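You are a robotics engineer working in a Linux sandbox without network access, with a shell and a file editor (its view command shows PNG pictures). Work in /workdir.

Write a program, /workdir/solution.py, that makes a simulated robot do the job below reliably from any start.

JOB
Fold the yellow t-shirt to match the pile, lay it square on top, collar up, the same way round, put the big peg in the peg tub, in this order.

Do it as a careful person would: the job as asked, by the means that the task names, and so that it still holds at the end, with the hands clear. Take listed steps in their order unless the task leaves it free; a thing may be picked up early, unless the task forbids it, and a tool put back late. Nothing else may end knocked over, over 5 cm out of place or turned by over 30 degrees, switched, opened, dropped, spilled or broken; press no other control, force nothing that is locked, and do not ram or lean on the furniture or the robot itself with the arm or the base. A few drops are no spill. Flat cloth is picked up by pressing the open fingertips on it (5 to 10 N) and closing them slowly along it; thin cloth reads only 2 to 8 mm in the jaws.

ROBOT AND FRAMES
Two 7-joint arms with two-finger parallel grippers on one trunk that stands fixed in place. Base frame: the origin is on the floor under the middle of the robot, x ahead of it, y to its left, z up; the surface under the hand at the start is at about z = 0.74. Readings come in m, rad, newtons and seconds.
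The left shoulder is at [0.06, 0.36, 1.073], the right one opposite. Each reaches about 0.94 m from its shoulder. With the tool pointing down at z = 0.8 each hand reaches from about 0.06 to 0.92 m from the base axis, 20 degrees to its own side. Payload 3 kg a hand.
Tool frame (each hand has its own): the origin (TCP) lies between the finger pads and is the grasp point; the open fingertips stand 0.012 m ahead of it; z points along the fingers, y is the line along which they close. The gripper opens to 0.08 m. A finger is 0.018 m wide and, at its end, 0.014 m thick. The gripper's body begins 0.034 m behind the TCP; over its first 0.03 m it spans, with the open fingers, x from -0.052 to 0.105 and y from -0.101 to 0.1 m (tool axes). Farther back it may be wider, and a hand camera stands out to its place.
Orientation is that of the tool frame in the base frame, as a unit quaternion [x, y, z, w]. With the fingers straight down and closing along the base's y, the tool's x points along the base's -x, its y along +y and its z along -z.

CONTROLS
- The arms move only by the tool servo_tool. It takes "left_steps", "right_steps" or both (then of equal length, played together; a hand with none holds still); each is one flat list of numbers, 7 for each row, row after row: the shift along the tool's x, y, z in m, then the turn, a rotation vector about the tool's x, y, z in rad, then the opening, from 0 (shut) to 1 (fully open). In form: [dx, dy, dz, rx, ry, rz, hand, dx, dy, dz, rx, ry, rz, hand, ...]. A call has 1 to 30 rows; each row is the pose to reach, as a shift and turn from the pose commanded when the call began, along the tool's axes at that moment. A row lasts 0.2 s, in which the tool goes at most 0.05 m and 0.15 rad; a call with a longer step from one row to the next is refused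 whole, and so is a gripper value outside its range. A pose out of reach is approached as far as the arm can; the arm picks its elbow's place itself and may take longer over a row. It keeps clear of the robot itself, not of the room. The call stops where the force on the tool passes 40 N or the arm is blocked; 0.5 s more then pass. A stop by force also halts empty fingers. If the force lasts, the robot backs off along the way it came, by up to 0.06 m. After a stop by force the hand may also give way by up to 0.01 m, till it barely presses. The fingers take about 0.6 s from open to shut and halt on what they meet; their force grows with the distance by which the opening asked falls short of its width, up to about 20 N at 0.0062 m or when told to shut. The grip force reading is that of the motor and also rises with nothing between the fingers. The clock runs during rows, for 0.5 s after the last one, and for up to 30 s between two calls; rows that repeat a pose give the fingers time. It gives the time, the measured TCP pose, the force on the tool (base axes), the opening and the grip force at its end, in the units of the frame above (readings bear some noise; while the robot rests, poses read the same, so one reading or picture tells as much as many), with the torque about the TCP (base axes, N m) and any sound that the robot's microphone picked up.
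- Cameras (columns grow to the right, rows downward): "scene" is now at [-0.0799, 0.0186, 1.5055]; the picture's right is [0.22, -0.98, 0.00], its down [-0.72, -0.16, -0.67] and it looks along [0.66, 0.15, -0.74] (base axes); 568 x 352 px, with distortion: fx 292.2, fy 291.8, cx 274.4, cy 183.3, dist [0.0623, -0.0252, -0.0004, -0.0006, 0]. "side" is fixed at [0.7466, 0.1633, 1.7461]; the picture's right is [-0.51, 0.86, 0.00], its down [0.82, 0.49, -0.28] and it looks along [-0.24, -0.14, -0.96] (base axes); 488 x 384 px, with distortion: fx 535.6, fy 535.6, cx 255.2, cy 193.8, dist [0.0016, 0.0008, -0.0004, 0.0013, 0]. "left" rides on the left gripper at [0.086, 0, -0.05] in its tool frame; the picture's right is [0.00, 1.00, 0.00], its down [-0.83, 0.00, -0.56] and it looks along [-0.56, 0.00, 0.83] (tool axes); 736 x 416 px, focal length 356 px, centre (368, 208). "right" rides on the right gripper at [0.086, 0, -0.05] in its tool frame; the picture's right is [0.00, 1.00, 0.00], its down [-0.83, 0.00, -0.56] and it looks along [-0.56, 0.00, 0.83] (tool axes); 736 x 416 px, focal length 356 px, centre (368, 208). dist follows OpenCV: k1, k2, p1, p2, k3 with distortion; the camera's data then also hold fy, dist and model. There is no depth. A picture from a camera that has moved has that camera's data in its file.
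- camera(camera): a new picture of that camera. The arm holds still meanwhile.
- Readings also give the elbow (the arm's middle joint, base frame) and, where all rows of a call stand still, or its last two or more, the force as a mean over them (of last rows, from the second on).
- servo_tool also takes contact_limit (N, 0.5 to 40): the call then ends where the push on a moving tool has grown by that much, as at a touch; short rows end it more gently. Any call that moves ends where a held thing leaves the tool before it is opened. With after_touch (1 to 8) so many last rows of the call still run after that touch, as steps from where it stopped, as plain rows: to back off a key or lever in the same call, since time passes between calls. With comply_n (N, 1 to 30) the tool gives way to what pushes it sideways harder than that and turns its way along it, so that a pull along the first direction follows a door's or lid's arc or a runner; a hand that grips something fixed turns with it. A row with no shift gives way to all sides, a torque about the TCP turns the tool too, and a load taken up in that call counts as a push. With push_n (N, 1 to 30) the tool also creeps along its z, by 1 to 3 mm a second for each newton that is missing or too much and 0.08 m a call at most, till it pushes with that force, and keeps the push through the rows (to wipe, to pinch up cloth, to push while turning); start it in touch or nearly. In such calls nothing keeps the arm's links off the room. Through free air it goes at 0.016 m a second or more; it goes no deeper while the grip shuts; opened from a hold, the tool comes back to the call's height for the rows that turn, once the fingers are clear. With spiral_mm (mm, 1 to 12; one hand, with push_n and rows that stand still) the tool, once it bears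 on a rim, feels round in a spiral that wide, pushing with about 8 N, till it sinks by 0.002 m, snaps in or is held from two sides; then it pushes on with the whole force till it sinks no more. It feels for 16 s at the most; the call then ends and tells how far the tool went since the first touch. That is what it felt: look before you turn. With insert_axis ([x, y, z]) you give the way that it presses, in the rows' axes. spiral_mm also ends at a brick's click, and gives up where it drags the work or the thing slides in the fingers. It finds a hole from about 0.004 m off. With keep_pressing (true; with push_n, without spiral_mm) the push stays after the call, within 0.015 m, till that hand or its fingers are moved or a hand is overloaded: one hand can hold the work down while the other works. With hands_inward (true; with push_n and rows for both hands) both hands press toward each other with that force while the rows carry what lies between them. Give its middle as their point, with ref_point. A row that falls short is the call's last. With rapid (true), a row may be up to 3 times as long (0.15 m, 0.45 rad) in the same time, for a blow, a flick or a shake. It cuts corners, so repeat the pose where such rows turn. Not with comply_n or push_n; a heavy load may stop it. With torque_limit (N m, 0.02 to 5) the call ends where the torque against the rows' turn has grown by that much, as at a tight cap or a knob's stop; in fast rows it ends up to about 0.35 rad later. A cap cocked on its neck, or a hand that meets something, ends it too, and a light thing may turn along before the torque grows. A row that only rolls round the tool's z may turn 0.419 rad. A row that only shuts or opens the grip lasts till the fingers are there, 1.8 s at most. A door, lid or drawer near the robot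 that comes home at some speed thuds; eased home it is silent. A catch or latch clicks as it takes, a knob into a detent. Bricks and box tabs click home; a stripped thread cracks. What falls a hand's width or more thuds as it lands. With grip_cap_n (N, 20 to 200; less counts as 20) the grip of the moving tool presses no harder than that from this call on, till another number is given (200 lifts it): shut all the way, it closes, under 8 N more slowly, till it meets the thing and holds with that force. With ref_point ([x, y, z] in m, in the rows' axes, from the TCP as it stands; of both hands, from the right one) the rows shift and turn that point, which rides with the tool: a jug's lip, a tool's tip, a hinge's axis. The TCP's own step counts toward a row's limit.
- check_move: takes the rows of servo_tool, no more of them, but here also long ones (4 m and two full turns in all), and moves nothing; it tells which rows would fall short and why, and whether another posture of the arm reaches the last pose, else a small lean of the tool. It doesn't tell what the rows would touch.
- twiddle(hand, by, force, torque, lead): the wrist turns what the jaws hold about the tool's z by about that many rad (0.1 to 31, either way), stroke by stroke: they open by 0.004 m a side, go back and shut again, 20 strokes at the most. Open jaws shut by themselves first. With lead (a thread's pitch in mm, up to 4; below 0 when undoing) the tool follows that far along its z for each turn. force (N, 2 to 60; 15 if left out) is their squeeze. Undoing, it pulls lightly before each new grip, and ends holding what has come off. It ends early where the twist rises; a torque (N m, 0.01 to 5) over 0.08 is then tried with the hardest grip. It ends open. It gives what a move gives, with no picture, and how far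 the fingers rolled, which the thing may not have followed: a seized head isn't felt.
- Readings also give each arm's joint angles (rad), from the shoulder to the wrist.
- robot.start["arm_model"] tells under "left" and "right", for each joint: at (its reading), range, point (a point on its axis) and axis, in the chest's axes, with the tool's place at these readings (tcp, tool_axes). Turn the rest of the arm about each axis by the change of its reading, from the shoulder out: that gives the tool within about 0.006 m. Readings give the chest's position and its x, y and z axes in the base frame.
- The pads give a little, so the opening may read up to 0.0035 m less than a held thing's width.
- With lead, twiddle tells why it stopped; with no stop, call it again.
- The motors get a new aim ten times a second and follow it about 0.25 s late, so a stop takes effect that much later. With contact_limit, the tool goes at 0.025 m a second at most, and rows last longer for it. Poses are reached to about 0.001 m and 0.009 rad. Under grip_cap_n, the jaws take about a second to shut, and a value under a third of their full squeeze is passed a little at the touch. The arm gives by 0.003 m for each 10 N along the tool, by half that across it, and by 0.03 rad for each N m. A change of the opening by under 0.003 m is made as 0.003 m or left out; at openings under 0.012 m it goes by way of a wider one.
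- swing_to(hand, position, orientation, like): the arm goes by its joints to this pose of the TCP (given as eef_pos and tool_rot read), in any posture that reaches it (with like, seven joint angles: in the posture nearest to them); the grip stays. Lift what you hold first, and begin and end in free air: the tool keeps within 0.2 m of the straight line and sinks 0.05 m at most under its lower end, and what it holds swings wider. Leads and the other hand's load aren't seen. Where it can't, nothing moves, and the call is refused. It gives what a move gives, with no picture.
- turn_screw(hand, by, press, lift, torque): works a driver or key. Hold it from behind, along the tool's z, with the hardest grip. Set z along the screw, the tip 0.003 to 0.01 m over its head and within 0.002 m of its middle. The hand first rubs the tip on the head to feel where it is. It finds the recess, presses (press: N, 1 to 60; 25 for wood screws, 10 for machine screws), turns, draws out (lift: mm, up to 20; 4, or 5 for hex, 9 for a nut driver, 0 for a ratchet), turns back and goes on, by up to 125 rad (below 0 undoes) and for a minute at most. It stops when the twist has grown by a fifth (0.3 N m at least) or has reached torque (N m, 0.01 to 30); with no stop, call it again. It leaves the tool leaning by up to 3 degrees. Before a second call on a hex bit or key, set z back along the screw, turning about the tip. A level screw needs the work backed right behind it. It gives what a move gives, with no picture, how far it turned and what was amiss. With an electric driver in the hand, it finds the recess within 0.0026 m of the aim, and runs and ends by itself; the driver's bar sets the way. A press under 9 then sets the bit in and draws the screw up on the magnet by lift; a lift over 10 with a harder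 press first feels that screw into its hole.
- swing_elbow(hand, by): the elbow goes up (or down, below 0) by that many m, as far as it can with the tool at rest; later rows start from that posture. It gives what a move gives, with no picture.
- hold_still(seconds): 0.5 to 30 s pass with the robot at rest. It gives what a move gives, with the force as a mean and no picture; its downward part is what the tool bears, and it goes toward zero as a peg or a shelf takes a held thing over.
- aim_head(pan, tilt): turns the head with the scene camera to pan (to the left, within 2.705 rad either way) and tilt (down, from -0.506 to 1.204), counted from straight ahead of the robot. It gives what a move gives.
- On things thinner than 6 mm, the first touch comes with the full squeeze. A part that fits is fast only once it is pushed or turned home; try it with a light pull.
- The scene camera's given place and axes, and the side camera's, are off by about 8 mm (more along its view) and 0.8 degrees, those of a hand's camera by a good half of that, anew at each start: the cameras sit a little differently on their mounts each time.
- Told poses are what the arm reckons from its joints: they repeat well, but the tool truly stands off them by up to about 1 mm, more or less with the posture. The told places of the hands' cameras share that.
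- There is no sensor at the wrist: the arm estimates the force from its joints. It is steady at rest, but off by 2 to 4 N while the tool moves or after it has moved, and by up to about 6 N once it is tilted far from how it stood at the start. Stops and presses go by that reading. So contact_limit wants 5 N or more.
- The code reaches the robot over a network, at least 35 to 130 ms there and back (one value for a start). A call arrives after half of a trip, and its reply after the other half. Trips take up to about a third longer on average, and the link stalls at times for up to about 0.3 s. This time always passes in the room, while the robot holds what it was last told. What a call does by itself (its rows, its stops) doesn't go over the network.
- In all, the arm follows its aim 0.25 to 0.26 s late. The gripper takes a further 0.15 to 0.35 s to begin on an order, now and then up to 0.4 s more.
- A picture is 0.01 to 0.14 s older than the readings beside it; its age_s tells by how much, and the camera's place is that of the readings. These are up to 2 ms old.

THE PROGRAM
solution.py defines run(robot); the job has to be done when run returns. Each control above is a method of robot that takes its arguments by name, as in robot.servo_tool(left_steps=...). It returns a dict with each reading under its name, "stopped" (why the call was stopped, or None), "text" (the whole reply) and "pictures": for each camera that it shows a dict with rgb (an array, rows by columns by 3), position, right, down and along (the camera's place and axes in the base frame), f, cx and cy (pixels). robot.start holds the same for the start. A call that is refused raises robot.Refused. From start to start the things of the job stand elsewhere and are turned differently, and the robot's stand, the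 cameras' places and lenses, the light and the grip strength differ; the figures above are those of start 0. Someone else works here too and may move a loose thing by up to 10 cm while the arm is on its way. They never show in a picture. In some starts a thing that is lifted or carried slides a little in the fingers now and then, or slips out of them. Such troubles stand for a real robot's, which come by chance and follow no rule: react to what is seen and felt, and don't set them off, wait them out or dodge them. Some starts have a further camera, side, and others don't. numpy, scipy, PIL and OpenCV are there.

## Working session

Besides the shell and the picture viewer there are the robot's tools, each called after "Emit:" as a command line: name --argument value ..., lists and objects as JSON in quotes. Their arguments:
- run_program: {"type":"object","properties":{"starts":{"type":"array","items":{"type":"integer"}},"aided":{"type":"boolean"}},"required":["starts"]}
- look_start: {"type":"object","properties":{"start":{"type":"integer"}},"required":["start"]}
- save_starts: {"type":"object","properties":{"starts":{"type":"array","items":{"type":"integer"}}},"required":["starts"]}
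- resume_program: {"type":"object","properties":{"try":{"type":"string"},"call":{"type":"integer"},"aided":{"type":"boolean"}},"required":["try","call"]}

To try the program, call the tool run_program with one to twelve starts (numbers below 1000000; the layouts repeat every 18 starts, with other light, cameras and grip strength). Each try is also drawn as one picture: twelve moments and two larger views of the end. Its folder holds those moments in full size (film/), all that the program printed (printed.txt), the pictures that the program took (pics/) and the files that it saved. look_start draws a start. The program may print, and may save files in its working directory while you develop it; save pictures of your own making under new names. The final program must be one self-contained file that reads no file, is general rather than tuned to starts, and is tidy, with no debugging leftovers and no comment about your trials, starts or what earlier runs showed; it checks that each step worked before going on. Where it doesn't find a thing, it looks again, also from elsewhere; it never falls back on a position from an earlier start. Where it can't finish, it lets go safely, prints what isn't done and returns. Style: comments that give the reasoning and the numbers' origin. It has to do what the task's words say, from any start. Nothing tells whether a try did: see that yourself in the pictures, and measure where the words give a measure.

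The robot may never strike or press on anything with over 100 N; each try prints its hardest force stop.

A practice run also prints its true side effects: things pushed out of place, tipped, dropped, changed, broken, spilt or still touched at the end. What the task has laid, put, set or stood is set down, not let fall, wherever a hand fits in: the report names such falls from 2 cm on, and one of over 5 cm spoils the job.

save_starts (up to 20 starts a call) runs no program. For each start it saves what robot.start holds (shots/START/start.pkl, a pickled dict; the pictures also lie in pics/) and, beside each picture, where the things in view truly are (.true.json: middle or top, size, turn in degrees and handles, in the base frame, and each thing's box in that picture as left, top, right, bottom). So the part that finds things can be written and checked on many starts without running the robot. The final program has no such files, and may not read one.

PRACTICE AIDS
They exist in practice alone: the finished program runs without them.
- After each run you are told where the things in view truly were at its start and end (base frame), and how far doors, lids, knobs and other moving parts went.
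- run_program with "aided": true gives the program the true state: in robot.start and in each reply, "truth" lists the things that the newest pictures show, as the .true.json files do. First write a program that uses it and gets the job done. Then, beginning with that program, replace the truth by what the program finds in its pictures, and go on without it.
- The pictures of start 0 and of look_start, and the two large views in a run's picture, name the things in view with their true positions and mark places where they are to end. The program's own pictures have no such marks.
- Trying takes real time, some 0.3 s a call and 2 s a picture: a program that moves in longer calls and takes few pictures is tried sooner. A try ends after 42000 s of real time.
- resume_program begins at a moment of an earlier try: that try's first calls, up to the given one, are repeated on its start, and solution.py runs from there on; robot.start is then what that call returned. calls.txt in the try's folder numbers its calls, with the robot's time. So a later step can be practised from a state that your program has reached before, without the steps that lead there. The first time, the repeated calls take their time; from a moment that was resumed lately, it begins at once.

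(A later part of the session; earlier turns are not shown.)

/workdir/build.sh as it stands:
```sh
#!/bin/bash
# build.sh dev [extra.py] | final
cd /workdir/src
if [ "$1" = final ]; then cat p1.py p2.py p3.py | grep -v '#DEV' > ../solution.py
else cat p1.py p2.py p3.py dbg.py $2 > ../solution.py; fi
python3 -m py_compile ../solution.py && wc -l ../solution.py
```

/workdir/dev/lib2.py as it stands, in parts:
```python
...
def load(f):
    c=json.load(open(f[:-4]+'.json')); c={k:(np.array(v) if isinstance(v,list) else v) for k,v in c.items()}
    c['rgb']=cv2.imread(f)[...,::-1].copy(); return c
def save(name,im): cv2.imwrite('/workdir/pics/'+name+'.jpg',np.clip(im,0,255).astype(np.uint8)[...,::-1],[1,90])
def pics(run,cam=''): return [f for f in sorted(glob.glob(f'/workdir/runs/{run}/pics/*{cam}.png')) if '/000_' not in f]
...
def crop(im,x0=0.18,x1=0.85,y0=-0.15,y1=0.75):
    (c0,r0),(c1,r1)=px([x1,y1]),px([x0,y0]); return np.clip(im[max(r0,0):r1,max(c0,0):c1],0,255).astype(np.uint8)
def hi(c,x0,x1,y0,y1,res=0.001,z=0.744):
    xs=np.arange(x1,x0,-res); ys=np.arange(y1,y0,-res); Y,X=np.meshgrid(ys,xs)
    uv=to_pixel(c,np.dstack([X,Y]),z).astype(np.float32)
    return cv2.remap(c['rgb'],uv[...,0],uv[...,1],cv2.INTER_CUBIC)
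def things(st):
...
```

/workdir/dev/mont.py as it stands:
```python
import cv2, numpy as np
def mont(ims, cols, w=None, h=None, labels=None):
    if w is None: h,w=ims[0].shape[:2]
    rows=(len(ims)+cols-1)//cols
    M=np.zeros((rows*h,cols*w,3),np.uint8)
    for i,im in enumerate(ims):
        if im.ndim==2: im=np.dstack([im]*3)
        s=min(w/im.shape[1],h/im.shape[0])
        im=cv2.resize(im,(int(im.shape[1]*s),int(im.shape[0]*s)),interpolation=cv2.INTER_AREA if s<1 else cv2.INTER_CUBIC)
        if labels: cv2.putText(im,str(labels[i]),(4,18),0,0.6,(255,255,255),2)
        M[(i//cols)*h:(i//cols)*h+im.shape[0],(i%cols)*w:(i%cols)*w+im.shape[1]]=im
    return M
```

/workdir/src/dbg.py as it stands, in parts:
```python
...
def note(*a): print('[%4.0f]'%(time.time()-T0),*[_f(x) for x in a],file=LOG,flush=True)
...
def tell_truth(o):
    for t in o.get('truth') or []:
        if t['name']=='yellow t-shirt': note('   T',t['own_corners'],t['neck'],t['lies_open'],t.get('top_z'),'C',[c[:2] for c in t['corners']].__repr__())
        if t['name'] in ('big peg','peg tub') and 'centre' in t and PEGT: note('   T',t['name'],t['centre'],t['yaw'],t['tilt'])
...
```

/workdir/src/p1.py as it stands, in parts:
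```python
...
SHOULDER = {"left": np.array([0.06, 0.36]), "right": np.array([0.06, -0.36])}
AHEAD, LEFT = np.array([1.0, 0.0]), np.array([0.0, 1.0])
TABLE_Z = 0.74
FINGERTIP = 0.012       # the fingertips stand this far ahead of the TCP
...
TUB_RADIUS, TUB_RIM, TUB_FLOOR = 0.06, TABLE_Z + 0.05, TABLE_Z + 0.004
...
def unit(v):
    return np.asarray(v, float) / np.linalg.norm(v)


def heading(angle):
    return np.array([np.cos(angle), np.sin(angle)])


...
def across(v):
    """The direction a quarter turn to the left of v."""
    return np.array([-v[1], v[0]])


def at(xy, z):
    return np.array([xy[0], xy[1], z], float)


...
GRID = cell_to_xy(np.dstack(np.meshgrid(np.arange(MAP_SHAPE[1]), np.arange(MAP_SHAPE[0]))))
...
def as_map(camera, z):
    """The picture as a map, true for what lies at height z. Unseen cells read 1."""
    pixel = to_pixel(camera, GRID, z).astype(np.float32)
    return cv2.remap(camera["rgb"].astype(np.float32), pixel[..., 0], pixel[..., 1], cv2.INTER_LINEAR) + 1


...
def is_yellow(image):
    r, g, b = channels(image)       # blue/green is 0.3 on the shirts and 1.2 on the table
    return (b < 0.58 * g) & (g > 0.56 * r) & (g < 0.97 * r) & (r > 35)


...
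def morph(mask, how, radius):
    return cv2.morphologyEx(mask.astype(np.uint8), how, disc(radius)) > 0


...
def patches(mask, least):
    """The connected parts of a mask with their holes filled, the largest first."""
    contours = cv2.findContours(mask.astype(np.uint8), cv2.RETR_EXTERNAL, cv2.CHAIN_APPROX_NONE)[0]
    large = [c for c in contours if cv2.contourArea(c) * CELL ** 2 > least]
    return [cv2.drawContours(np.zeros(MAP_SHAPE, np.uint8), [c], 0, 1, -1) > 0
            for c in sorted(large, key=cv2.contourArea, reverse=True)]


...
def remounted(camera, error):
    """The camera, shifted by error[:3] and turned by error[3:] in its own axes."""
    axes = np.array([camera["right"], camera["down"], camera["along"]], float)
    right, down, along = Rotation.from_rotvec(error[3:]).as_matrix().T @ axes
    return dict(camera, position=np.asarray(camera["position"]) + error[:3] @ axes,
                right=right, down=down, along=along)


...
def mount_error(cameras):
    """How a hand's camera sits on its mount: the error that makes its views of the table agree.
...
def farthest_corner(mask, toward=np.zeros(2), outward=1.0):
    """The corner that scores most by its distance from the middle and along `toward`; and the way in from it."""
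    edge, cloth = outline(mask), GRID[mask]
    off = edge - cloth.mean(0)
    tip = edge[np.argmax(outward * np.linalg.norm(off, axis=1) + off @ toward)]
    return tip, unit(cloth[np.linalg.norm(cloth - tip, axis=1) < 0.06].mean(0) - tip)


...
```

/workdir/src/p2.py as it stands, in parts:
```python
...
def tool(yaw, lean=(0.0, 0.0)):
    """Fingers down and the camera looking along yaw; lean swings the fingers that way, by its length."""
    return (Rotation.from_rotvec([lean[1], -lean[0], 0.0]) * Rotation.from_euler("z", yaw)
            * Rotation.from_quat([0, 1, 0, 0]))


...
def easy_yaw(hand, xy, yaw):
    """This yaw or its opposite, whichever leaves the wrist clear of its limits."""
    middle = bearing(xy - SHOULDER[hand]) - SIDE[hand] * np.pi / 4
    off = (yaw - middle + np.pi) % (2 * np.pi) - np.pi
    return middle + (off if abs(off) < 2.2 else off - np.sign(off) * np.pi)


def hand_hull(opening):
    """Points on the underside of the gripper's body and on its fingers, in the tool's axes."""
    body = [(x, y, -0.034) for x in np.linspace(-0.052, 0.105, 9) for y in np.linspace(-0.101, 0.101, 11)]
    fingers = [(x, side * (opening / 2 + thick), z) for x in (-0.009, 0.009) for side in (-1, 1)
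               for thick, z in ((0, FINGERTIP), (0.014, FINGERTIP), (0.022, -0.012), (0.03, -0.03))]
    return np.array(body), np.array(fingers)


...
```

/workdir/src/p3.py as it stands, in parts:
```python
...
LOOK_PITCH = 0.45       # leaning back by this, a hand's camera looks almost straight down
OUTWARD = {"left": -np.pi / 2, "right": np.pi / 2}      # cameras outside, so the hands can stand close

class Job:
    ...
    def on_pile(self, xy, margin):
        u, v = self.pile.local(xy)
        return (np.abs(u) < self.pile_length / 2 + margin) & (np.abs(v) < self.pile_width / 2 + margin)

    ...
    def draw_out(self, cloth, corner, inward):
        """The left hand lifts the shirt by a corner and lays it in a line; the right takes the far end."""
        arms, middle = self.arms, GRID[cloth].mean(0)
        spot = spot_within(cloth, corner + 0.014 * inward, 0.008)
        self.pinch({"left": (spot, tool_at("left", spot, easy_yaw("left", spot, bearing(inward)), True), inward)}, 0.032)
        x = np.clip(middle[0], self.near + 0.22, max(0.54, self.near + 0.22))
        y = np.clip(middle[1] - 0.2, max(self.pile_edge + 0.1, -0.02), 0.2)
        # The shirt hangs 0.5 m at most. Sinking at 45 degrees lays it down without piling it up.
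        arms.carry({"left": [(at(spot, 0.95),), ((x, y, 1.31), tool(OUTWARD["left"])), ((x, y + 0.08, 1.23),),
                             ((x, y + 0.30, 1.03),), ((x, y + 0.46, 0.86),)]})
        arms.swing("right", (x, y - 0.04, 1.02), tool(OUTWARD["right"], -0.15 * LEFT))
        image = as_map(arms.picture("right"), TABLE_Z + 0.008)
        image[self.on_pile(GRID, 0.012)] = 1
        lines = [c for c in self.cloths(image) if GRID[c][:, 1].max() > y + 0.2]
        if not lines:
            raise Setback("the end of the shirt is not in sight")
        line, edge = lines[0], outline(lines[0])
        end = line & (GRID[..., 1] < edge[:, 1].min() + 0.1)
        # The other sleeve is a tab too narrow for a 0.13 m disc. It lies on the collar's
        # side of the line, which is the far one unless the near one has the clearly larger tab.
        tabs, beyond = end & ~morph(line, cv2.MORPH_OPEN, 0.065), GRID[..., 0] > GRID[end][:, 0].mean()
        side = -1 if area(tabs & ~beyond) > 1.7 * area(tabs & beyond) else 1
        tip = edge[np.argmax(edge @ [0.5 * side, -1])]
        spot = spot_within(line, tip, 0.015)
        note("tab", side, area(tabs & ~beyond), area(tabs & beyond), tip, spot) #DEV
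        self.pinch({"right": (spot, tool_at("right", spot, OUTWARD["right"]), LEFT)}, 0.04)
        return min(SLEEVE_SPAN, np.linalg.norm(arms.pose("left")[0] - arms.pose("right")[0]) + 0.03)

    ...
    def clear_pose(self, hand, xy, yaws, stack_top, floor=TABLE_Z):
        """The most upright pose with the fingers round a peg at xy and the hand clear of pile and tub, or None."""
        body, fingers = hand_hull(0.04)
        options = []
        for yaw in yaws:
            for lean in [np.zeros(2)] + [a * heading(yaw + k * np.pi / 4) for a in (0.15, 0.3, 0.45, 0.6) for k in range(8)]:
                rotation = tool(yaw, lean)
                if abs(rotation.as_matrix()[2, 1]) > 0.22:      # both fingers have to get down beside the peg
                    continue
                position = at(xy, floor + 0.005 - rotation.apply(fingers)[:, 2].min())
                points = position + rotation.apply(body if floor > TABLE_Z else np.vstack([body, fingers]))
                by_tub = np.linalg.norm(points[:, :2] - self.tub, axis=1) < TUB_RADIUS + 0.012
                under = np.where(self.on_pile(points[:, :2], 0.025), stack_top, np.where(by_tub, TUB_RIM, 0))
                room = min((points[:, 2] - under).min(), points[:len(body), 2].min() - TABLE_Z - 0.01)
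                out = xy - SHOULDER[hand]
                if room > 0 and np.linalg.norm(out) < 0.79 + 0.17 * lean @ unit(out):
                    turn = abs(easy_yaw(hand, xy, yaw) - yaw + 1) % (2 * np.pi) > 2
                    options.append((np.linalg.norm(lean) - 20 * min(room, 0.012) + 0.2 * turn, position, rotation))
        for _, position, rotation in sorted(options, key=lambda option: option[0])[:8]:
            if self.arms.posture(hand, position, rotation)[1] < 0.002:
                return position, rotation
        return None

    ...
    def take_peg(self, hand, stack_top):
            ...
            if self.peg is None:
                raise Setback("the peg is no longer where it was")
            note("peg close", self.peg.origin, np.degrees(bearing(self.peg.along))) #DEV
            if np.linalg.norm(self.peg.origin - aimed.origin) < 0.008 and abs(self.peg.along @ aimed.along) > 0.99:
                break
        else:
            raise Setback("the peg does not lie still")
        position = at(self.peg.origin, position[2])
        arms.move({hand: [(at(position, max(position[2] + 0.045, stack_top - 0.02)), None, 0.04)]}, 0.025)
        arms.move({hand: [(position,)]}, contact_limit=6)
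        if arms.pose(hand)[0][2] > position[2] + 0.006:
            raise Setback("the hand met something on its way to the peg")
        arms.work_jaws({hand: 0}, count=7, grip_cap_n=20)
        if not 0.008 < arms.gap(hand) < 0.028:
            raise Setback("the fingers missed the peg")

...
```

```bash
cd /workdir; python3 - <<'E'
s=open('src/p3.py').read()
old=s[s.index("        body, fingers = hand_hull(0.04)"):s.index("        for _, position, rotation in sorted(options")]
new='''        body, fingers = hand_hull(PEG_OPENING)
        out, options = xy - SHOULDER[hand], []
        for yaw in yaws:
            awkward = abs(easy_yaw(hand, xy, yaw) - yaw + 1) % (2 * np.pi) > 2
            for lean in [np.zeros(2)] + [size * heading(yaw + k * np.pi / 8)
                                         for size in (0.1, 0.2, 0.3, 0.45, 0.6) for k in range(16)]:
                rotation = tool(yaw, lean)
                roll = abs(rotation.as_matrix()[2, 1])      # both fingers have to get down beside the peg
                if roll > 0.22 or np.linalg.norm(out) > 0.795 + 0.17 * lean @ unit(out):
                    continue
                # The fingertips stay 5 mm over the floor, their lowest corner 1 mm.
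                position = at(xy, floor + max(FINGERTIP + 0.005, 0.001 - rotation.apply(fingers)[:, 2].min()))
                points = position + rotation.apply(body if floor > TABLE_Z else np.vstack([body, fingers]))
                by_tub = np.linalg.norm(points[:, :2] - self.tub, axis=1) < TUB_RADIUS + 0.012
                under = np.where(self.on_pile(points[:, :2], 0.025), stack_top, np.where(by_tub, TUB_RIM, 0))
                room = min((points[:, 2] - under).min(), points[:len(body), 2].min() - TABLE_Z - 0.01)
                if room > 0:
                    cost = np.linalg.norm(lean) + 2 * roll + 0.3 * awkward - 40 * min(room, 0.006)
                    options.append((cost, position, rotation))
'''
s=s.replace(old,new)
s=s.replace("stack_top - 0.02)), None, 0.04)]","stack_top - 0.02)), None, PEG_OPENING)]")
s=s.replace('''OUTWARD = {''','''PEG_OPENING = 0.036     # 8 mm of play on either side of the peg
OUTWARD = {''',1)
open('src/p3.py','w').write(s)
E
./build.sh dev
```

```text
1105 ../solution.py
```

Emit:
run_program --starts '[186]' --aided true

```text
start 186: the program ran to its end; ended at 149 s after 68 calls; force stops 0; side effects: none; picture: runs/018_start186/film.png
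truly, at the start (base frame, m): yellow t-shirt middle [0.501, 0.388, 0.762], its own corners (two of the hem, then the upper outer ends) [[0.452, 0.36, 0.743], [0.504, 0.394, 0.742], [0.539, 0.329, 0.741], [0.447, 0.499, 0.742]], the middle of its top edge [0.543, 0.427, 0.742], 22% lying open; big peg middle [0.761, 0.064, 0.748], turned -83.0 degrees; peg tub top [0.68, -0.27, 0.744], turned -90.0 degrees; folded yellow t-shirt middle [0.46, -0.225, 0.771], turned -85.0 degrees; folded yellow t-shirt middle [0.462, -0.23, 0.75], turned -88.0 degrees; peg tub middle [0.68, -0.27, 0.765], turned -90.0 degrees
truly, at the end (base frame, m): yellow t-shirt middle [0.526, 0.262, 0.759], its own corners (two of the hem, then the upper outer ends) [[0.436, 0.219, 0.742], [0.507, 0.297, 0.742], [0.582, 0.386, 0.741], [0.511, 0.206, 0.772]], the middle of its top edge [0.426, 0.308, 0.75], 32% lying open; big peg middle [0.682, -0.274, 0.752], turned 157.0 degrees; peg tub top [0.68, -0.27, 0.744], turned -90.0 degrees
Not done: the right hand fell short of its goal
```

```bash
cd /workdir; cat > dev/lg.sh <<'E'
#!/bin/bash
# lg.sh run from to : compact log
grep -v "   T \[" /workdir/runs/$1/log.txt | sed -e 's/^\[ *[0-9]*\] *//' -e 's/  */ /g' -e 's/\[ /[/g' -e 's/ \]/]/g' | awk -v a=$2 -v b=$3 '{if (match($0,/t=[0-9.]+/)) t=substr($0,RSTART+2,RLENGTH-2)+0; if (t>=a && t<=b) print}' | cut -c1-${4:-260}
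E
chmod +x dev/lg.sh; dev/lg.sh 018_start186 62 112
```

```text
swing t=65.5 l [0.42 0.449 1.05] F[0 -1 1] o79.9 g0 q[-0.2 -0.5 -0. -0.]| r [0.42 -0.45 1.05] F[2 0 0] o79.9 g0 q[-0.2 -0.5 -0. -0.]| 
swing t=69.3 l [0.54 0.22 1.27] F[1 -1 1] o79.9 g0 q[0.1 0.2 0.1 0.1]| r [0.42 -0.45 1.05] F[2 -2 -2] o79.9 g0 q[-0.2 -0.5 -0. -0.]| 
hem score 0.0045
swing t=72.6 l [0.442 0.486 0.88] F[2 0 1] o79.9 g0 q[-0.2 -0. -0.1 -0.]| r [0.42 -0.45 1.05] F[1 -1 -1] o79.9 g0 q[-0.2 -0.5 -0. -0.]| 
move t=74.0 l [0.442 0.486 0.785] F[0 0 1] o32.0 g0 q[-0.2 0.3 -0.1 0.1]| r [0.42 -0.45 1.05] F[1 -1 -1] o79.9 g0 q[-0.2 -0.5 -0. -0.]| 
move t=75.7 l [0.442 0.486 0.76] F[2 0 2] o32.0 g0 q[-0.2 0.4 -0. 0.1]| r [0.42 -0.45 1.05] F[2 -1 -1] o79.9 g0 q[-0.2 -0.5 -0. -0.]| 
move t=77.5 l [0.442 0.486 0.756] F[-2 -2 13] o3.7 g20 q[-0.3 0.4 -0. 0.1]| r [0.42 -0.45 1.05] F[2 0 -1] o79.9 g0 q[-0.2 -0.5 -0. -0.]| 
move t=84.8 l [0.518 0.602 0.917] F[1 0 2] o3.4 g18 q[-0.2 0.2 -0.3 0.1]| r [0.42 -0.45 1.05] F[3 -1 0] o79.9 g0 q[-0.2 -0.5 -0. -0.]| 
move t=86.0 l [0.518 0.656 0.858] F[1 0 0] o3.4 g18 q[-0.3 0.3 -0.3 0.2]| r [0.42 -0.45 1.05] F[0 -2 -1] o79.9 g0 q[-0.2 -0.5 -0. -0.]| 
swing t=89.7 l [0.518 0.655 0.859] F[1 0 2] o3.4 g18 q[-0.3 0.3 -0.3 0.2]| r [0.518 0.155 1.02] F[2 0 -1] o79.9 g0 q[0.9 0.6 0. -0.1]| 
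tab 1 0.0027 0.0050 [0.6000 0.3840] [0.5960 0.4000]
swing refused it found no way there; nothing moved
move t=92.0 l [0.518 0.655 0.859] F[1 -1 2] o3.4 g19 q[-0.3 0.3 -0.3 0.2]| r [0.566 0.308 0.931] F[3 -2 0] o79.9 g0 q[0.9 1.3 0.1 -0.1]| right hand out of reach, approached as far as the arm can: row 5 (row 5: the arm is stretched; short by 0.025 m and 0.035 r
SETBACK the right hand fell short of its goal
move t=92.8 l [0.518 0.655 0.859] F[1 -1 1] o3.4 g19 q[-0.3 0.3 -0.3 0.2]| r [0.566 0.308 0.932] F[3 -2 0] o79.9 g0 q[0.9 1.3 0.1 -0.1]| 
swing t=98.0 l [0.518 0.655 0.859] F[2 -1 1] o3.4 g18 q[-0.3 0.3 -0.3 0.2]| r [0.42 -0.449 1.05] F[2 0 -1] o79.9 g0 q[-0.2 -0.5 -0. -0.]| 
move t=101.9 l [0.501 0.201 0.862] F[1 -1 0] o3.4 g18 q[0.3 0.2 0.1 -0.]| r [0.42 -0.45 1.05] F[1 -1 -2] o79.9 g0 q[-0.2 -0.5 -0. -0.]| 
move t=105.8 l [0.501 0.201 0.781] F[1 -1 2] o3.4 g19 q[0.3 0.4 0.1 -0.1]| r [0.42 -0.45 1.05] F[1 -1 -2] o79.9 g0 q[-0.2 -0.5 -0. -0.]| 
move t=107.8 l [0.501 0.202 0.78] F[1 0 2] o35.4 g0 q[0.3 0.4 0.1 -0.1]| r [0.42 -0.45 1.05] F[1 -2 -1] o79.9 g0 q[-0.2 -0.5 -0. -0.]| 
move t=109.8 l [0.501 0.201 0.899] F[1 0 1] o35.4 g0 q[0.2 0.1 0.1 -0.]| r [0.42 -0.45 1.05] F[2 0 0] o79.9 g0 q[-0.2 -0.5 -0. -0.]| 
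swing t=111.9 l [0.42 0.45 1.05] F[1 -2 0] o35.4 g0 q[-0.2 -0.5 -0. -0.]| r [0.42 -0.45 1.05] F[2 -1 -1] o79.9 g0 q[-0.2 -0.5 -0. -0.]| 
```

```bash
cd /workdir; grep -n "1\.3[0-9]\|1\.23" dev/*.py | cut -c1-260 | head; grep "   T \[" runs/018_start186/log.txt | uniq -f1 | cut -c1-200 | head
```

```text
dev/e3.py:16:    b.go(left=[([x,0.12,1.33],),([x,0.45,1.05],)],right=[(None,),([x,0.0,0.95],down(0),0.45)],step=0.048); b.show('laid')
dev/e4.py:9:    b.go(left=[(P(p,0.95),),([x,yc-0.2,1.31],RL),([x,yc-0.12,1.23],),([x,yc+0.1,1.03],),([x,yc+0.26,0.86],)],step=0.048); b.show('laid'); snap(b)
dev/e5.py:17:    b.go(left=[(P(p,0.95),),([x,yc-0.2,1.31],RL),([x,yc-0.12,1.23],),([x,yc+0.1,1.03],),([x,yc+0.26,0.86],)],right=[(None,)]*4+[([x,yc-0.2,0.95],)],step=0.048); b.show('laid'); snap(b); snap(b,'right')
[   5]    T [[0.4520 0.3600 0.7430] [0.5040 0.3940 0.7420] [0.5390 0.3290 0.7410] [0.4470 0.4990 0.7420]] [0.5430 0.4270 0.7420] 0.2200 0.8050 C [[0.604, 0.428], [0.435, 0.499], [0.392, 0.361], [0.512
[   8]    T [[0.4520 0.3600 0.7430] [0.5040 0.3940 0.7420] [0.5390 0.3290 0.7410] [0.4470 0.4990 0.7420]] [0.5430 0.4270 0.7420] 0.2200 0.8050 C [[0.604, 0.428], [0.435, 0.499], [0.392, 0.361], [0.512
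[  10]    T [[0.4520 0.3600 0.7430] [0.5040 0.3940 0.7420] [0.5390 0.3290 0.7410] [0.4470 0.4990 0.7420]] [0.5430 0.4270 0.7420] 0.2200 0.8050 C [[0.604, 0.428], [0.435, 0.499], [0.392, 0.361], [0.512
[  16]    T [[0.4520 0.3600 0.7430] [0.5040 0.3940 0.7420] [0.5390 0.3290 0.7410] [0.4470 0.4990 0.7420]] [0.5430 0.4270 0.7420] 0.2200 0.8050 C [[0.604, 0.428], [0.435, 0.499], [0.392, 0.361], [0.512
[  19]    T [[0.4520 0.3600 0.7430] [0.5040 0.3940 0.7420] [0.5390 0.3290 0.7410] [0.4470 0.4990 0.7420]] [0.5430 0.4270 0.7420] 0.2200 0.8050 C [[0.604, 0.428], [0.435, 0.499], [0.392, 0.361], [0.512
[  20]    T [[0.4520 0.3600 0.7430] [0.5040 0.3940 0.7420] [0.5390 0.3290 0.7410] [0.4470 0.4990 0.7420]] [0.5430 0.4270 0.7420] 0.2200 0.8050 C [[0.604, 0.428], [0.435, 0.499], [0.392, 0.361], [0.512
[  22]    T [[0.4520 0.3600 0.7430] [0.5040 0.3940 0.7420] [0.5390 0.3290 0.7410] [0.4470 0.4990 0.7420]] [0.5430 0.4270 0.7420] 0.2200 0.8050 C [[0.604, 0.428], [0.435, 0.499], [0.392, 0.361], [0.512
[  25]    T [[0.4520 0.3600 0.7430] [0.5040 0.3940 0.7420] [0.5390 0.3290 0.7410] [0.4470 0.4990 0.7420]] [0.5430 0.4270 0.7420] 0.2200 0.8050 C [[0.604, 0.428], [0.435, 0.499], [0.392, 0.361], [0.512
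[  39]    T [[0.4520 0.3600 0.7430] [0.5040 0.3940 0.7420] [0.5390 0.3290 0.7410] [0.4470 0.4990 0.7420]] [0.5430 0.4270 0.7420] 0.2200 0.8050 C [[0.604, 0.428], [0.435, 0.499], [0.392, 0.361], [0.512
[  43]    T [[0.4520 0.3600 0.7430] [0.5040 0.3940 0.7420] [0.5390 0.3290 0.7410] [0.4470 0.4990 0.7420]] [0.5430 0.4270 0.7420] 0.2200 0.8050 C [[0.604, 0.428], [0.435, 0.499], [0.392, 0.361], [0.512
```

```bash
cd /workdir; cat dev/e7.py | cut -c1-220 | head -70
```

```text
def frame(b):
    C=oc(b)
    if C[0][1]<C[1][1]: C=C[[1,0,3,2]]
    hm=(C[0]+C[1])/2; ax=unit(hm-np.array(b.truth['neck'][:2])); return hm,ax,np.array([-ax[1],ax[0]])
def edge(pts,hm,ax,e,s,along):
    q=pts[np.abs((pts-hm)@ax-along)<0.01]; return ((q-hm)@e*s).max()
def look(b,xy,tag,right=None):
    b.go(left=[(b.pos('left')+[0,0,0.04],),([xy[0]+0.02,xy[1]+0.03,1.19],down(0,-0.45),1)],right=[(b.pos('right')+[0,0,0.03],),right or ([0.42,-0.12,0.92],)],step=0.048); b.show('look')
    cam=snap(b,'left',tag); return GRID[blob(yellow(top(cam)),xy)>0]
def side(b,pts,hm,ax,e,s,slide=0,HW=0.082,W=0.028,d=0.012):
    G={}
    for h,along in (('left',-0.022),('right',-0.335)):
        ed=edge(pts,hm,ax,e,s,along); p=hm+along*ax+s*e*(ed-d); yaw=np.arctan2(ax[1],ax[0])
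        G[h]=(p,yaw,ed-d-HW,ed-d-W/2-HW); log(h,'edge',ed,p)
    def ori(h,q,yaw):
        r=np.linalg.norm(q-SH[h]); return tilt(down(yaw),ax,np.clip((r-0.775)/0.15,0,0.5))
    b.go(**{h:[(P(p,0.81),ori(h,p,yaw),W/0.08),(P(p,0.759),)] for h,(p,yaw,_,_) in G.items()},step=0.048); b.show('at')
    nip(b,HANDS,grip_cap_n=20)
    w={}
    for h,(p,yaw,r0,a) in G.items():
        w[h]=[]; t0=0.3
        if slide:
            w[h]=[(P(p,0.775),),(P(p+s*e*(slide-0.004)*0.7,0.80),),(P(p+s*e*(slide-0.012),0.80),)]; p=p+s*e*slide; t0=1.2
        f=p-s*e*r0
        for t in np.linspace(t0,np.pi,9):
            rad=(r0+(a-0.004-r0)*min(1,t/1.0))*(1-0.12*abs(np.sin(2*t)))
            q=f+s*e*rad*np.cos(t); w[h].append((P(q,0.754+rad*np.sin(t)+0.008*t/np.pi),ori(h,q,yaw)))
    b.go(**w,step=0.03); b.show('folded'); snap(b)
    release(b,shift=P(-s*e*0.008,0))
def run(robot):
    b=Bot(robot); pile=dict(centre=[0.415,-0.152],yaw=np.radians(-1))
    b.go(left=([0.52,0.27,1.19],down(0,-0.45),1)); cam=snap(b,'left'); hm,ax,e=frame(b); pts=GRID[blob(yellow(top(cam)),hm)>0]
    sl=0.10
    side(b,pts,hm,ax,e,-1,sl); hm=hm-sl*e
    pts=look(b,[0.5,0.15],'right')
    l=[hm+a*ax+e*(edge(pts,hm,ax,e,1,a)-0.16) for a in (-0.03,-0.22)]; log('centre',l)
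    log('half',[edge(pts,hm,ax,e,-1,a)+edge(pts,hm,ax,e,1,a)-0.16 for a in (-0.03,-0.22)])
    ax=unit(l[0]-l[1]); e=np.array([-ax[1],ax[0]]); hm=l[0]+ax*np.percentile((pts-l[0])@ax,99.5)
    side(b,pts,hm,ax,e,1)
    pts=look(b,[0.5,0.15],'left')
```

```bash
cd /workdir; python3 - <<'E'
s=open('src/p3.py').read()
s=s.replace('''        y = np.clip(middle[1] - 0.2, max(self.pile_edge + 0.1, -0.02), 0.2)
''','''        y = max(self.pile_edge + 0.02, -0.08)       # the loose end comes to lie 0.19 m to the left of this
''')
open('src/p3.py','w').write(s)
s=open('src/dbg.py').read()
s=s.replace("""        if t['name']=='yellow t-shirt': note('   T',t['own_corners'],t['neck'],t['lies_open'],t.get('top_z'),'C',[c[:2] for c in t['corners']].__repr__())""",
"""        if t['name']=='yellow t-shirt': note('TRUTH',str([t['own_corners'],t['neck'],t['lies_open'],t.get('top_z'),'C',t['corners']]).replace(', ',' ').replace('0.','.'))""")
open('src/dbg.py','w').write(s)
E
sed -i 's/grep -v "   T \\\["/grep -v "   T \\[\\|TRUTH"/' dev/lg.sh; cat dev/lg.sh; ./build.sh dev
```

```text
#!/bin/bash
# lg.sh run from to : compact log
grep -v "   T \[\|TRUTH" /workdir/runs/$1/log.txt | sed -e 's/^\[ *[0-9]*\] *//' -e 's/  */ /g' -e 's/\[ /[/g' -e 's/ \]/]/g' | awk -v a=$2 -v b=$3 '{if (match($0,/t=[0-9.]+/)) t=substr($0,RSTART+2,RLENGTH-2)+0; if (t>=a && t<=b) print}' | cut -c1-${4:-260}
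1105 ../solution.py
```

Emit:
run_program --starts '[181,189]' --aided true

```text
start 181: the program ran to its end; ended at 197 s after 88 calls; force stops 0; side effects: none; picture: runs/019_start181/film.png
truly, at the start (base frame, m): yellow t-shirt middle [0.578, 0.22, 0.762], its own corners (two of the hem, then the upper outer ends) [[0.542, 0.178, 0.743], [0.579, 0.227, 0.742], [0.634, 0.178, 0.741], [0.49, 0.306, 0.741]], the middle of its top edge [0.605, 0.272, 0.742], 22% lying open; big peg middle [0.707, -0.155, 0.748], turned -16.0 degrees; peg tub top [0.68, -0.37, 0.744], turned -90.0 degrees; folded yellow t-shirt middle [0.459, -0.298, 0.771], turned -87.0 degrees; peg tub middle [0.68, -0.37, 0.765], turned -90.0 degrees; folded yellow t-shirt middle [0.46, -0.305, 0.75], turned -89.0 degrees
truly, at the end (base frame, m): yellow t-shirt middle [0.564, 0.114, 0.746], its own corners (two of the hem, then the upper outer ends) [[0.794, 0.245, 0.743], [0.778, 0.03, 0.764], [0.477, 0.025, 0.755], [0.49, 0.329, 0.743]], the middle of its top edge [0.366, 0.103, 0.742], 78% lying open; big peg middle [0.681, -0.37, 0.752], turned -20.0 degrees; peg tub top [0.68, -0.37, 0.744], turned -90.0 degrees
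Not done: the right hand fell short of its goal

start 189: the program ran to its end; ended at 128 s after 66 calls; force stops 0; side effects: none; picture: runs/019_start189/film.png
truly, at the start (base frame, m): yellow t-shirt middle [0.433, 0.315, 0.762], its own corners (two of the hem, then the upper outer ends) [[0.382, 0.292, 0.743], [0.437, 0.32, 0.742], [0.464, 0.252, 0.741], [0.39, 0.43, 0.742]], the middle of its top edge [0.479, 0.349, 0.742], 22% lying open; big peg middle [0.616, -0.028, 0.748], turned 124.0 degrees; peg tub top [0.58, -0.37, 0.744], turned -90.0 degrees; folded yellow t-shirt middle [0.403, -0.166, 0.771], turned -103.0 degrees; folded yellow t-shirt middle [0.399, -0.176, 0.75], turned -106.0 degrees; peg tub middle [0.58, -0.37, 0.765], turned -90.0 degrees
truly, at the end (base frame, m): yellow t-shirt middle [0.708, 0.196, 0.757], its own corners (two of the hem, then the upper outer ends) [[0.673, 0.328, 0.741], [0.675, 0.056, 0.745], [0.697, 0.019, 0.742], [0.761, 0.368, 0.741]], the middle of its top edge [0.736, 0.125, 0.742], 29% lying open; big peg middle [0.58, -0.372, 0.752], turned 127.0 degrees; peg tub top [0.58, -0.37, 0.744], turned -90.0 degrees
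Not done: the left hand fell short of its goal
```

```bash
cd /workdir; dev/lg.sh 019_start181 0 200 | grep -v "^move\|^swing\|^peg" | cut -c1-200; dev/lg.sh 019_start181 0 200 420| grep -B3 -A0 SETBACK; echo; dev/lg.sh 019_start189 0 200 420| grep -B3 -A0 SETBACK
```

```text
table 0.3000 0.9660 -0.5980 0.6980
pile [0.4564 -0.2996] 3.5764 0.2179 0.1826 0.7800 print [-0.0260 0.0112] 0.0004
pile [0.4561 -0.3004] 3.5763 0.2188 0.1849 0.7750 print [-0.0260 0.0129] 0.0004
CHECKPOINT spread t=30.4
hem score 0.0045
tab 1 0.0019 0.0046 [0.6300 -0.0520] [0.6200 -0.0380]
CHECKPOINT spread t=87.3
hem score 0.0014
flat? [0.6832 0.1518] -5.0000 0.3192 collar -0.3099 -0.0290 0.0045
CHECKPOINT spread t=123.1
hem score 0.0013
flat? [0.7836 0.1923] 1.0000 0.3192 collar -0.4415 0.0170 0.0026
CHECKPOINT fold t=132.4
SETBACK the right hand fell short of its goal
tub close [0.6804 -0.3706]
move t=148.4 l [0.765 0.034 0.762] F[-1 1 0] o24.0 g0 q[0.4 1.2 -0. -0.]| r [0.452 0.047 0.762] F[1 0 2] o23.6 g0 q[0.8 0.6 0. -0.]| 
move t=149.7 l [0.765 0.046 0.806] F[-1 0 -1] o24.0 g0 q[0.4 1.1 -0. -0.]| r [0.451 0.059 0.807] F[0 -1 2] o23.6 g0 q[0.8 0.5 0. -0.]| 
move t=150.5 l [0.765 0.046 0.807] F[0 1 0] o24.0 g0 q[0.4 1.1 -0. -0.]| r [0.452 0.059 0.835] F[0 -1 2] o23.6 g0 q[0.8 0.4 0. -0.]| right hand out of reach, approached as far as the arm can: row 1 (row 1: the arm would meet the other arm; short by 0.015 m and 0.0 rad)
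SETBACK the right hand fell short of its goal

move t=83.0 l [0.425 0.409 0.86] F[0 -2 -1] o3.8 g17 q[-0.1 -0.1 -0. -0.]| r [0.496 0.16 0.76] F[2 0 2] o39.8 g0 q[0.8 0.8 0. -0.]| 
move t=84.7 l [0.425 0.409 0.86] F[0 -2 -1] o3.8 g18 q[-0.1 -0.1 -0. -0.]| r [0.495 0.161 0.757] F[0 -1 10] o3.4 g24 q[0.8 0.9 0. -0.]| 
move t=87.8 l [0.731 0.355 1.13] F[1 -1 -2] o3.8 g18 q[-0. 0.4 0. -0.]| r [0.711 0.045 1.107] F[1 -2 0] o3.2 g24 q[0.6 1. 0. -0.]| right hand out of reach, approached as far as the arm can: row 11 (row 11: the arm is stretched; short by 0.03 m and 0.0 rad)
SETBACK the left hand fell short of its goal
```

View /workdir/runs/019_start181/film.png

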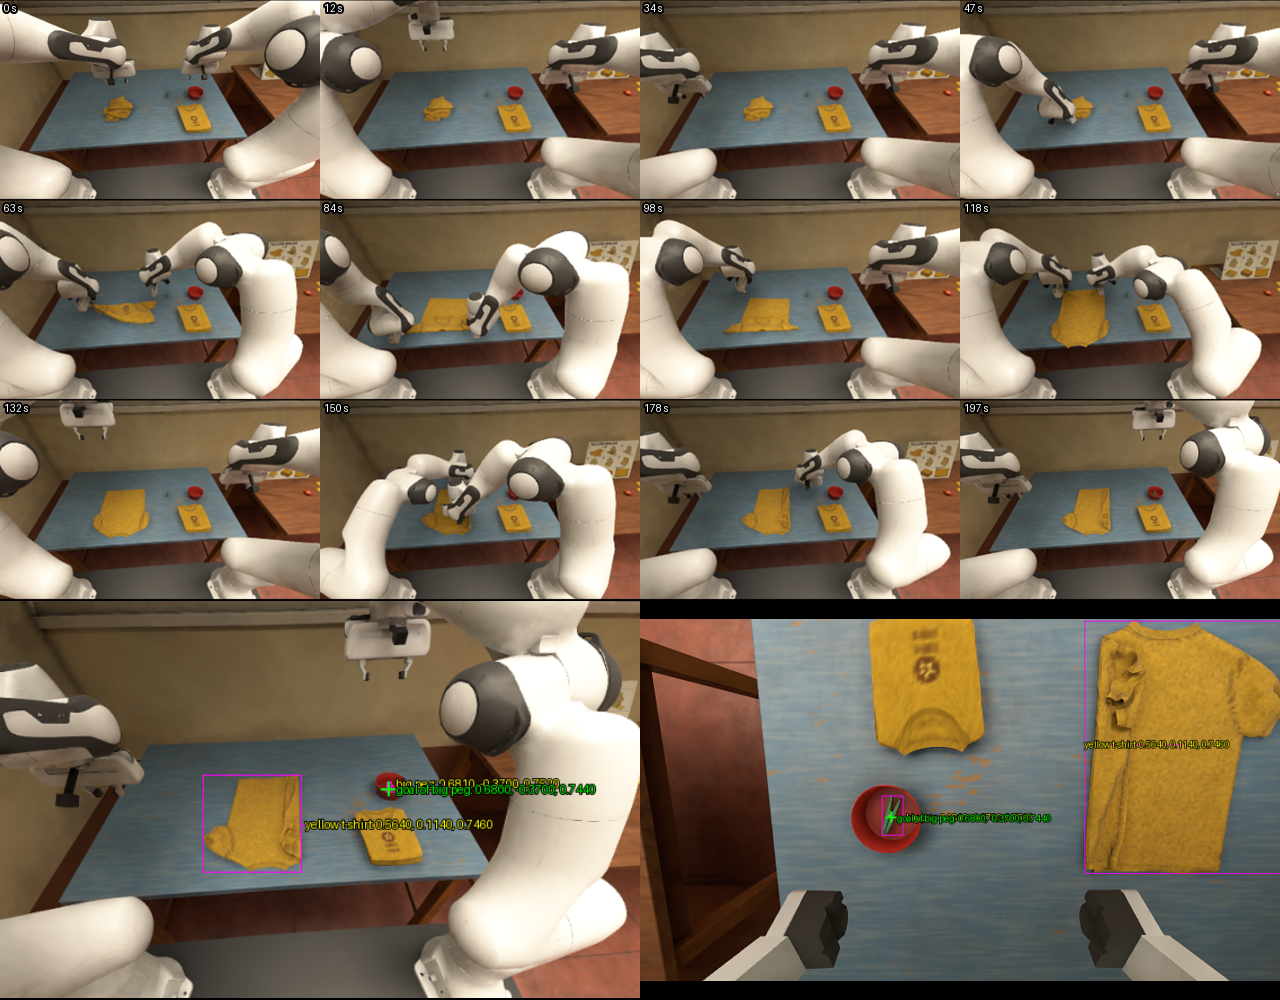

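```bash
cd /workdir; cat > /tmp/a.py <<'E'
exec(open('/workdir/dev/lib2.py').read())
ims=[];L=[]
for run in ('018_start186','019_start189','019_start181'):
    calls=open(f'runs/{run}/calls.txt').read().split('\n')
    fs=pics(run)
    for i,f in enumerate(fs):
        c=load(f)
        if 'right' in f and abs(c['along'][2])<0.98 and abs(c['position'][2]-1.07)<0.04:
            ims+= [crop(as_map(load(fs[i-1]),0.745),0.25,0.85,-0.15,0.7),crop(as_map(c,0.745),0.25,0.85,-0.15,0.7)]; L+=[run,f[-13:]]
save('a',mont(ims,2,labels=L))
E
python3 /tmp/a.py; grep "tab\|TRUTH" runs/019_start189/log.txt | grep -B1 tab; grep "tab\|TRUTH" runs/019_start181/log.txt | grep -B1 "tab "
```

```text
[  17] TRUTH [[[.382 .292 .743] [.437 .32 .742] [.464 .252 .741] [.39 .43 .742]] [.479 .349 .742] .22 .805 'C' [[.539 .344 .75] [.379 .432 .745] [.322 .299 .755] [.435 .22 .757]]]
[  17] table 0.1980 0.9660 -0.6040 0.6960
--
[ 136] TRUTH [[[.364 .303 .742] [.417 .174 .742] [.47 .147 .741] [.426 .417 .845]] [.414 .215 .762] .24 .863 'C' [[.548 .174 .743] [.426 .425 .851] [.381 .381 .8] [.445 .145 .757]]]
[ 136] tab 1 0.0014 0.0021 [0.5000 0.1440] [0.4960 0.1600]
[ 154] TRUTH [[[.527 .09 .75] [.543 .027 .742] [.613 -.043 .741] [.541 .387 .845]] [.595 .173 .741] .4 .858 'C' [[.636 -.051 .753] [.54 .393 .851] [.54 .393 .851] [.446 -.035 .755]]]
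[ 154] tab 1 0.0019 0.0046 [0.6300 -0.0520] [0.6200 -0.0380]
```

View /workdir/pics/a.jpg

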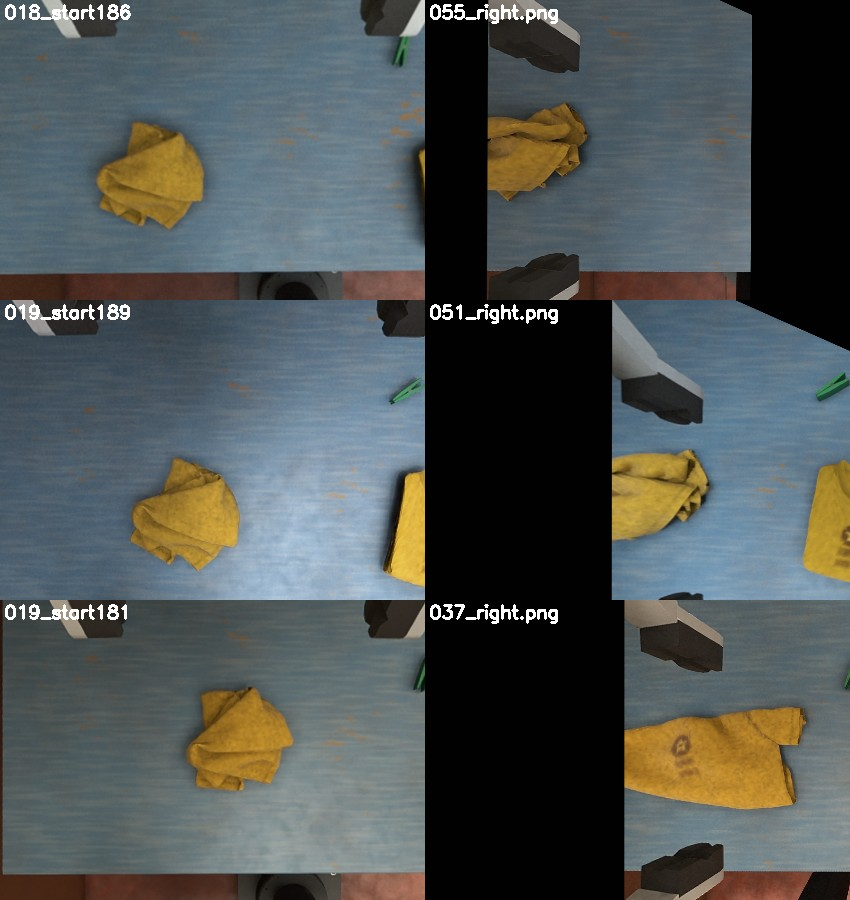

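```bash
cd /workdir; dev/lg.sh 019_start181 36 56 110; echo;  dev/lg.sh 019_start189 60 80 110; ls runs/019_start189/film; cat dev/e5.py | cut -c1-250 | head -18; grep -n "def pinch" -A14 dev/ops.py dev/base.py | cut -c1-220 | head -40
```

```text
swing t=37.0 l [0.54 0.219 1.271] F[1 0 0] o80.0 g0 q[0.2 0.2 0. 0.1]| r [0.42 -0.45 1.05] F[0 0 1] o80.0 g0 q
hem score 0.0045
swing t=40.2 l [0.49 0.294 0.88] F[1 1 0] o80.0 g0 q[0.2 0. 0. 0.]| r [0.42 -0.45 1.05] F[-1 0 1] o80.0 g0 q[-
move t=41.6 l [0.49 0.294 0.785] F[0 1 0] o31.6 g0 q[0.1 0.3 0. -0.]| r [0.42 -0.45 1.05] F[-1 -1 0] o80.0 g0 
move t=43.2 l [0.49 0.294 0.76] F[1 1 0] o31.6 g0 q[0.1 0.4 0. -0.]| r [0.42 -0.45 1.05] F[0 -1 0] o80.0 g0 q[
move t=44.8 l [0.49 0.294 0.756] F[0 -1 8] o9.2 g2 q[0.1 0.4 0. -0.]| r [0.42 -0.45 1.05] F[0 -1 1] o80.0 g0 q
move t=47.0 l [0.49 0.294 0.756] F[-1 2 6] o13.0 g0 q[0.1 0.4 0. -0.]| r [0.42 -0.45 1.05] F[0 -1 0] o80.0 g0 
move t=49.2 l [0.49 0.294 0.756] F[1 1 6] o3.0 g22 q[0.1 0.4 0. -0.]| r [0.42 -0.45 1.05] F[0 -1 0] o80.0 g0 q

swing t=63.1 l [0.382 0.416 0.88] F[1 0 -1] o80.0 g0 q[-0.1 -0.3 -0. -0.]| r [0.42 -0.45 1.05] F[-1 -1 0] o80.
move t=64.5 l [0.381 0.415 0.786] F[1 -1 2] o32.0 g0 q[-0.1 0.2 0. 0.1]| r [0.42 -0.45 1.05] F[-1 -1 1] o80.0 
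move t=66.0 l [0.382 0.417 0.76] F[2 -3 0] o32.0 g0 q[-0.2 0.3 0. 0.1]| r [0.42 -0.45 1.05] F[-2 -1 1] o80.0 g
move t=67.6 l [0.383 0.417 0.756] F[-1 -1 8] o4.0 g18 q[-0.2 0.3 0. 0.1]| r [0.42 -0.45 1.05] F[-1 -1 1] o80.0
move t=74.1 l [0.427 0.277 1.] F[1 -1 -1] o3.8 g18 q[0.1 -0.4 0.2 0.1]| r [0.42 -0.45 1.05] F[1 -1 -1] o80.0 g
move t=75.7 l [0.425 0.409 0.861] F[1 -2 -1] o3.8 g18 q[-0.1 -0.1 -0. -0.]| r [0.42 -0.45 1.05] F[0 -2 0] o80.
swing t=77.9 l [0.425 0.41 0.86] F[0 -2 -1] o3.8 g18 q[-0.1 -0.1 -0. -0.]| r [0.425 -0.09 1.02] F[0 -1 -1] o80
tab 1 0.0014 0.0021 [0.5000 0.1440] [0.4960 0.1600]
swing t=80.0 l [0.425 0.41 0.86] F[1 -2 -1] o3.8 g17 q[-0.1 -0.1 -0. -0.]| r [0.496 0.161 0.88] F[0 -3 0] o80.
00_0s.png
01_12s.png
02_21s.png
03_34s.png
04_46s.png
05_60s.png
06_66s.png
07_80s.png
08_93s.png
09_110s.png
10_118s.png
11_128s.png
def oc(b): return np.array(b.truth['own_corners'])[:,:2]
def overview(b,xy,tag,right=None):
    w=dict(left=[(b.pos('left')+[0,0,0.07],),([xy[0]+0.1,xy[1],1.22],down(0,-0.6),0.5)])
    w['right']=[(b.pos('right')+[0,0,0.07],),right or ([xy[0]-0.05,-0.15,1.0],)]
    b.go(**w,step=0.048); snap(b,'left',tag); snap(b)
def release(b,hands=HANDS,o=0.35):
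    b.play({h:[(b.pos(h),b.rot(h),o)] for h in hands})
def run(robot):
    b=Bot(robot); S=truth(robot.start,'yellow t-shirt')[0]; V=[0,1,2,3,5,6,9,10,11,14,15,17].index(START)%4
    pile=truth(robot.start,'folded yellow t-shirt')[0]; peg=truth(robot.start,'big peg')[0]
    b.upd(robot.aim_head(pan=0.3,tilt=0.85)); x0,x1,y0,y1=table_box(robot.start['pictures']['scene']); log('table',x0,x1,y0,y1,V)
    yc=y1-0.43; x=x0+0.22
    c=np.array(S['own_corners'][3][:2]); u=unit(np.array(S['centre'][:2])-c)
    p=c+0.008*u; R=orient('left',p,facing('left',p,u)); RL=down(-np.pi/2); RR=down(np.pi/2)
    b.go(left=[(P(p,0.85),R,0.4),(P(p,0.759),None,None)],right=[([x,yc-0.35,0.98],RR,0.55),(None,)],step=0.048)
    pinch2(b,['left'],V)
    b.go(left=[(P(p,0.95),),([x,yc-0.2,1.31],RL),([x,yc-0.12,1.23],),([x,yc+0.1,1.03],),([x,yc+0.26,0.86],)],right=[(None,)]*4+[([x,yc-0.2,0.95],)],step=0.048); b.show('laid'); snap(b); snap(b,'right')
    c=oc(b)[2]; u=np.array([0,1.]); p=c+0.015*u+[-0.015,0]; R=orient('right',p,facing('right',p,u))
dev/ops.py:24:def pinch(b,hands,n_close=1,push=7,wait=2):
dev/ops.py-25-    paths={}
dev/ops.py-26-    for h in hands:
dev/ops.py-27-        p,R,o=b.pos(h),b.rot(h),b.open[h]
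dev/ops.py-28-        paths[h]=[(p,R,v) for v in [o]*wait+[o*(1-(i+1)/n_close) for i in range(n_close)]]
dev/ops.py-29-    b.play(paths,push_n=push); b.show('pinch')
dev/ops.py-30-def snap(b,c='scene',tag=''):
dev/ops.py-31-    o=b.r.camera(camera=c); t=st(o,tag)
dev/ops.py-32-    if t: b.truth=t
dev/ops.py-33-    return o['pictures'][c]
dev/ops.py-34-def tip_of(pts,score):
dev/ops.py-35-    tip=pts[np.argmax(score)]; u=unit(pts[np.linalg.norm(pts-tip,axis=1)<0.04].mean(0)-tip); log('tip',tip,u.round(2)); return tip,u
dev/ops.py-36-def table_box(cam):
dev/ops.py-37-    f=cv2.GaussianBlur(top(cam,TABLE_Z),(0,0),2).astype(np.float32)+1
dev/ops.py-38-    m=blob(((f[...,2]/f[...,0]>0.88)&(f.sum(2)>90)&(f.sum(2)<480)).astype(np.uint8)); 
--
dev/ops.py:45:def pinch2(b,hands,V):
dev/ops.py-46-    def hold(ops,dz=0.0): return {h:[(b.pos(h)+[0,0,dz],b.rot(h),b.open[h] if v is None else v) for v in ops] for h in hands}
dev/ops.py-47-    t=b.last['time_s']
dev/ops.py-48-    if V==0: b.play(hold([None,None,0,0]),push_n=7,grip_cap_n=60)
dev/ops.py-49-    if V==2: b.play(hold([None,None,0]),push_n=6)
dev/ops.py-50-    if V in(1,3):
dev/ops.py-51-        paths={h:[(P(b.pos(h),0.7525),b.rot(h),v) for v in [b.open[h],0,0,0]] for h in hands}
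dev/ops.py-52-        b.play(paths,**(dict(grip_cap_n=60) if V==1 else {}))
dev/ops.py-53-    b.show('pinch%d %.1fs'%(V,b.last['time_s']-t))
dev/ops.py-54-    hands=[h for h in hands if b.last[h+'_gripper_force']<14]
dev/ops.py-55-    if hands:
dev/ops.py-56-        t=b.last['time_s']
dev/ops.py-57-        b.play(hold([0.16,0,0],0.001)); b.show('again %.1fs'%(b.last['time_s']-t))
dev/ops.py-58-def ways(*w): return {h:[k[h] for k in w] for h in w[0]}
dev/ops.py-59-def tilt(R,d,a):
```

```bash
cd /workdir; cat > /tmp/a.py <<'E'
exec(open('/workdir/dev/lib2.py').read())
ims=[];L=[]
for run,p in (('018_start186',(0.442,0.486)),('019_start189',(0.382,0.417)),('019_start181',(0.49,0.294))):
    fs=pics(run,'left'); cams=[load(f) for f in fs]; err=mount_error(cams[:3]); c=remounted(cams[3],err)
    st=int(run.split('start')[1]); T=things(st)['yellow t-shirt']
    R=0.0004; x0,x1,y0,y1=p[0]-0.07,p[0]+0.11,p[1]-0.11,p[1]+0.05
    im=hi(c,x0,x1,y0,y1,R,0.745); im=np.clip(im*1.4,0,255).astype(np.uint8)
    P=lambda q:(int((y1-q[1])/R),int((x1-q[0])/R))
    image=as_map(c,0.745); cloth=patches(morph(is_yellow(image),cv2.MORPH_OPEN,0.004)&(GRID[...,1]>0.05),0.01)[0]
    tip,inw=farthest_corner(cloth,0.15*LEFT); print(tip,inw)
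    cv2.circle(im,P(p),3,(255,0,0),-1); cv2.circle(im,P(tip),3,(0,255,0),-1); cv2.circle(im,P(T['own_corners'][3]),3,(0,0,255),-1)
    for s in(1,-1):
        q=[np.array(p)+s*inw*a+across(inw)*b for a,b in((0.016,-.009),(0.03,-.009),(0.03,.009),(0.016,.009))]
        cv2.polylines(im,[np.array([P(k) for k in q])],True,(255,255,255),1)
    ims.append(im); L.append(run)
save('a',mont(ims,3,labels=L))
E
python3 /tmp/a.py
```

```text
[0.434 0.498] [ 0.56645431 -0.82409315]
[0.376 0.428] [ 0.48388534 -0.87513141]
[0.48  0.304] [ 0.74455805 -0.66755772]
```

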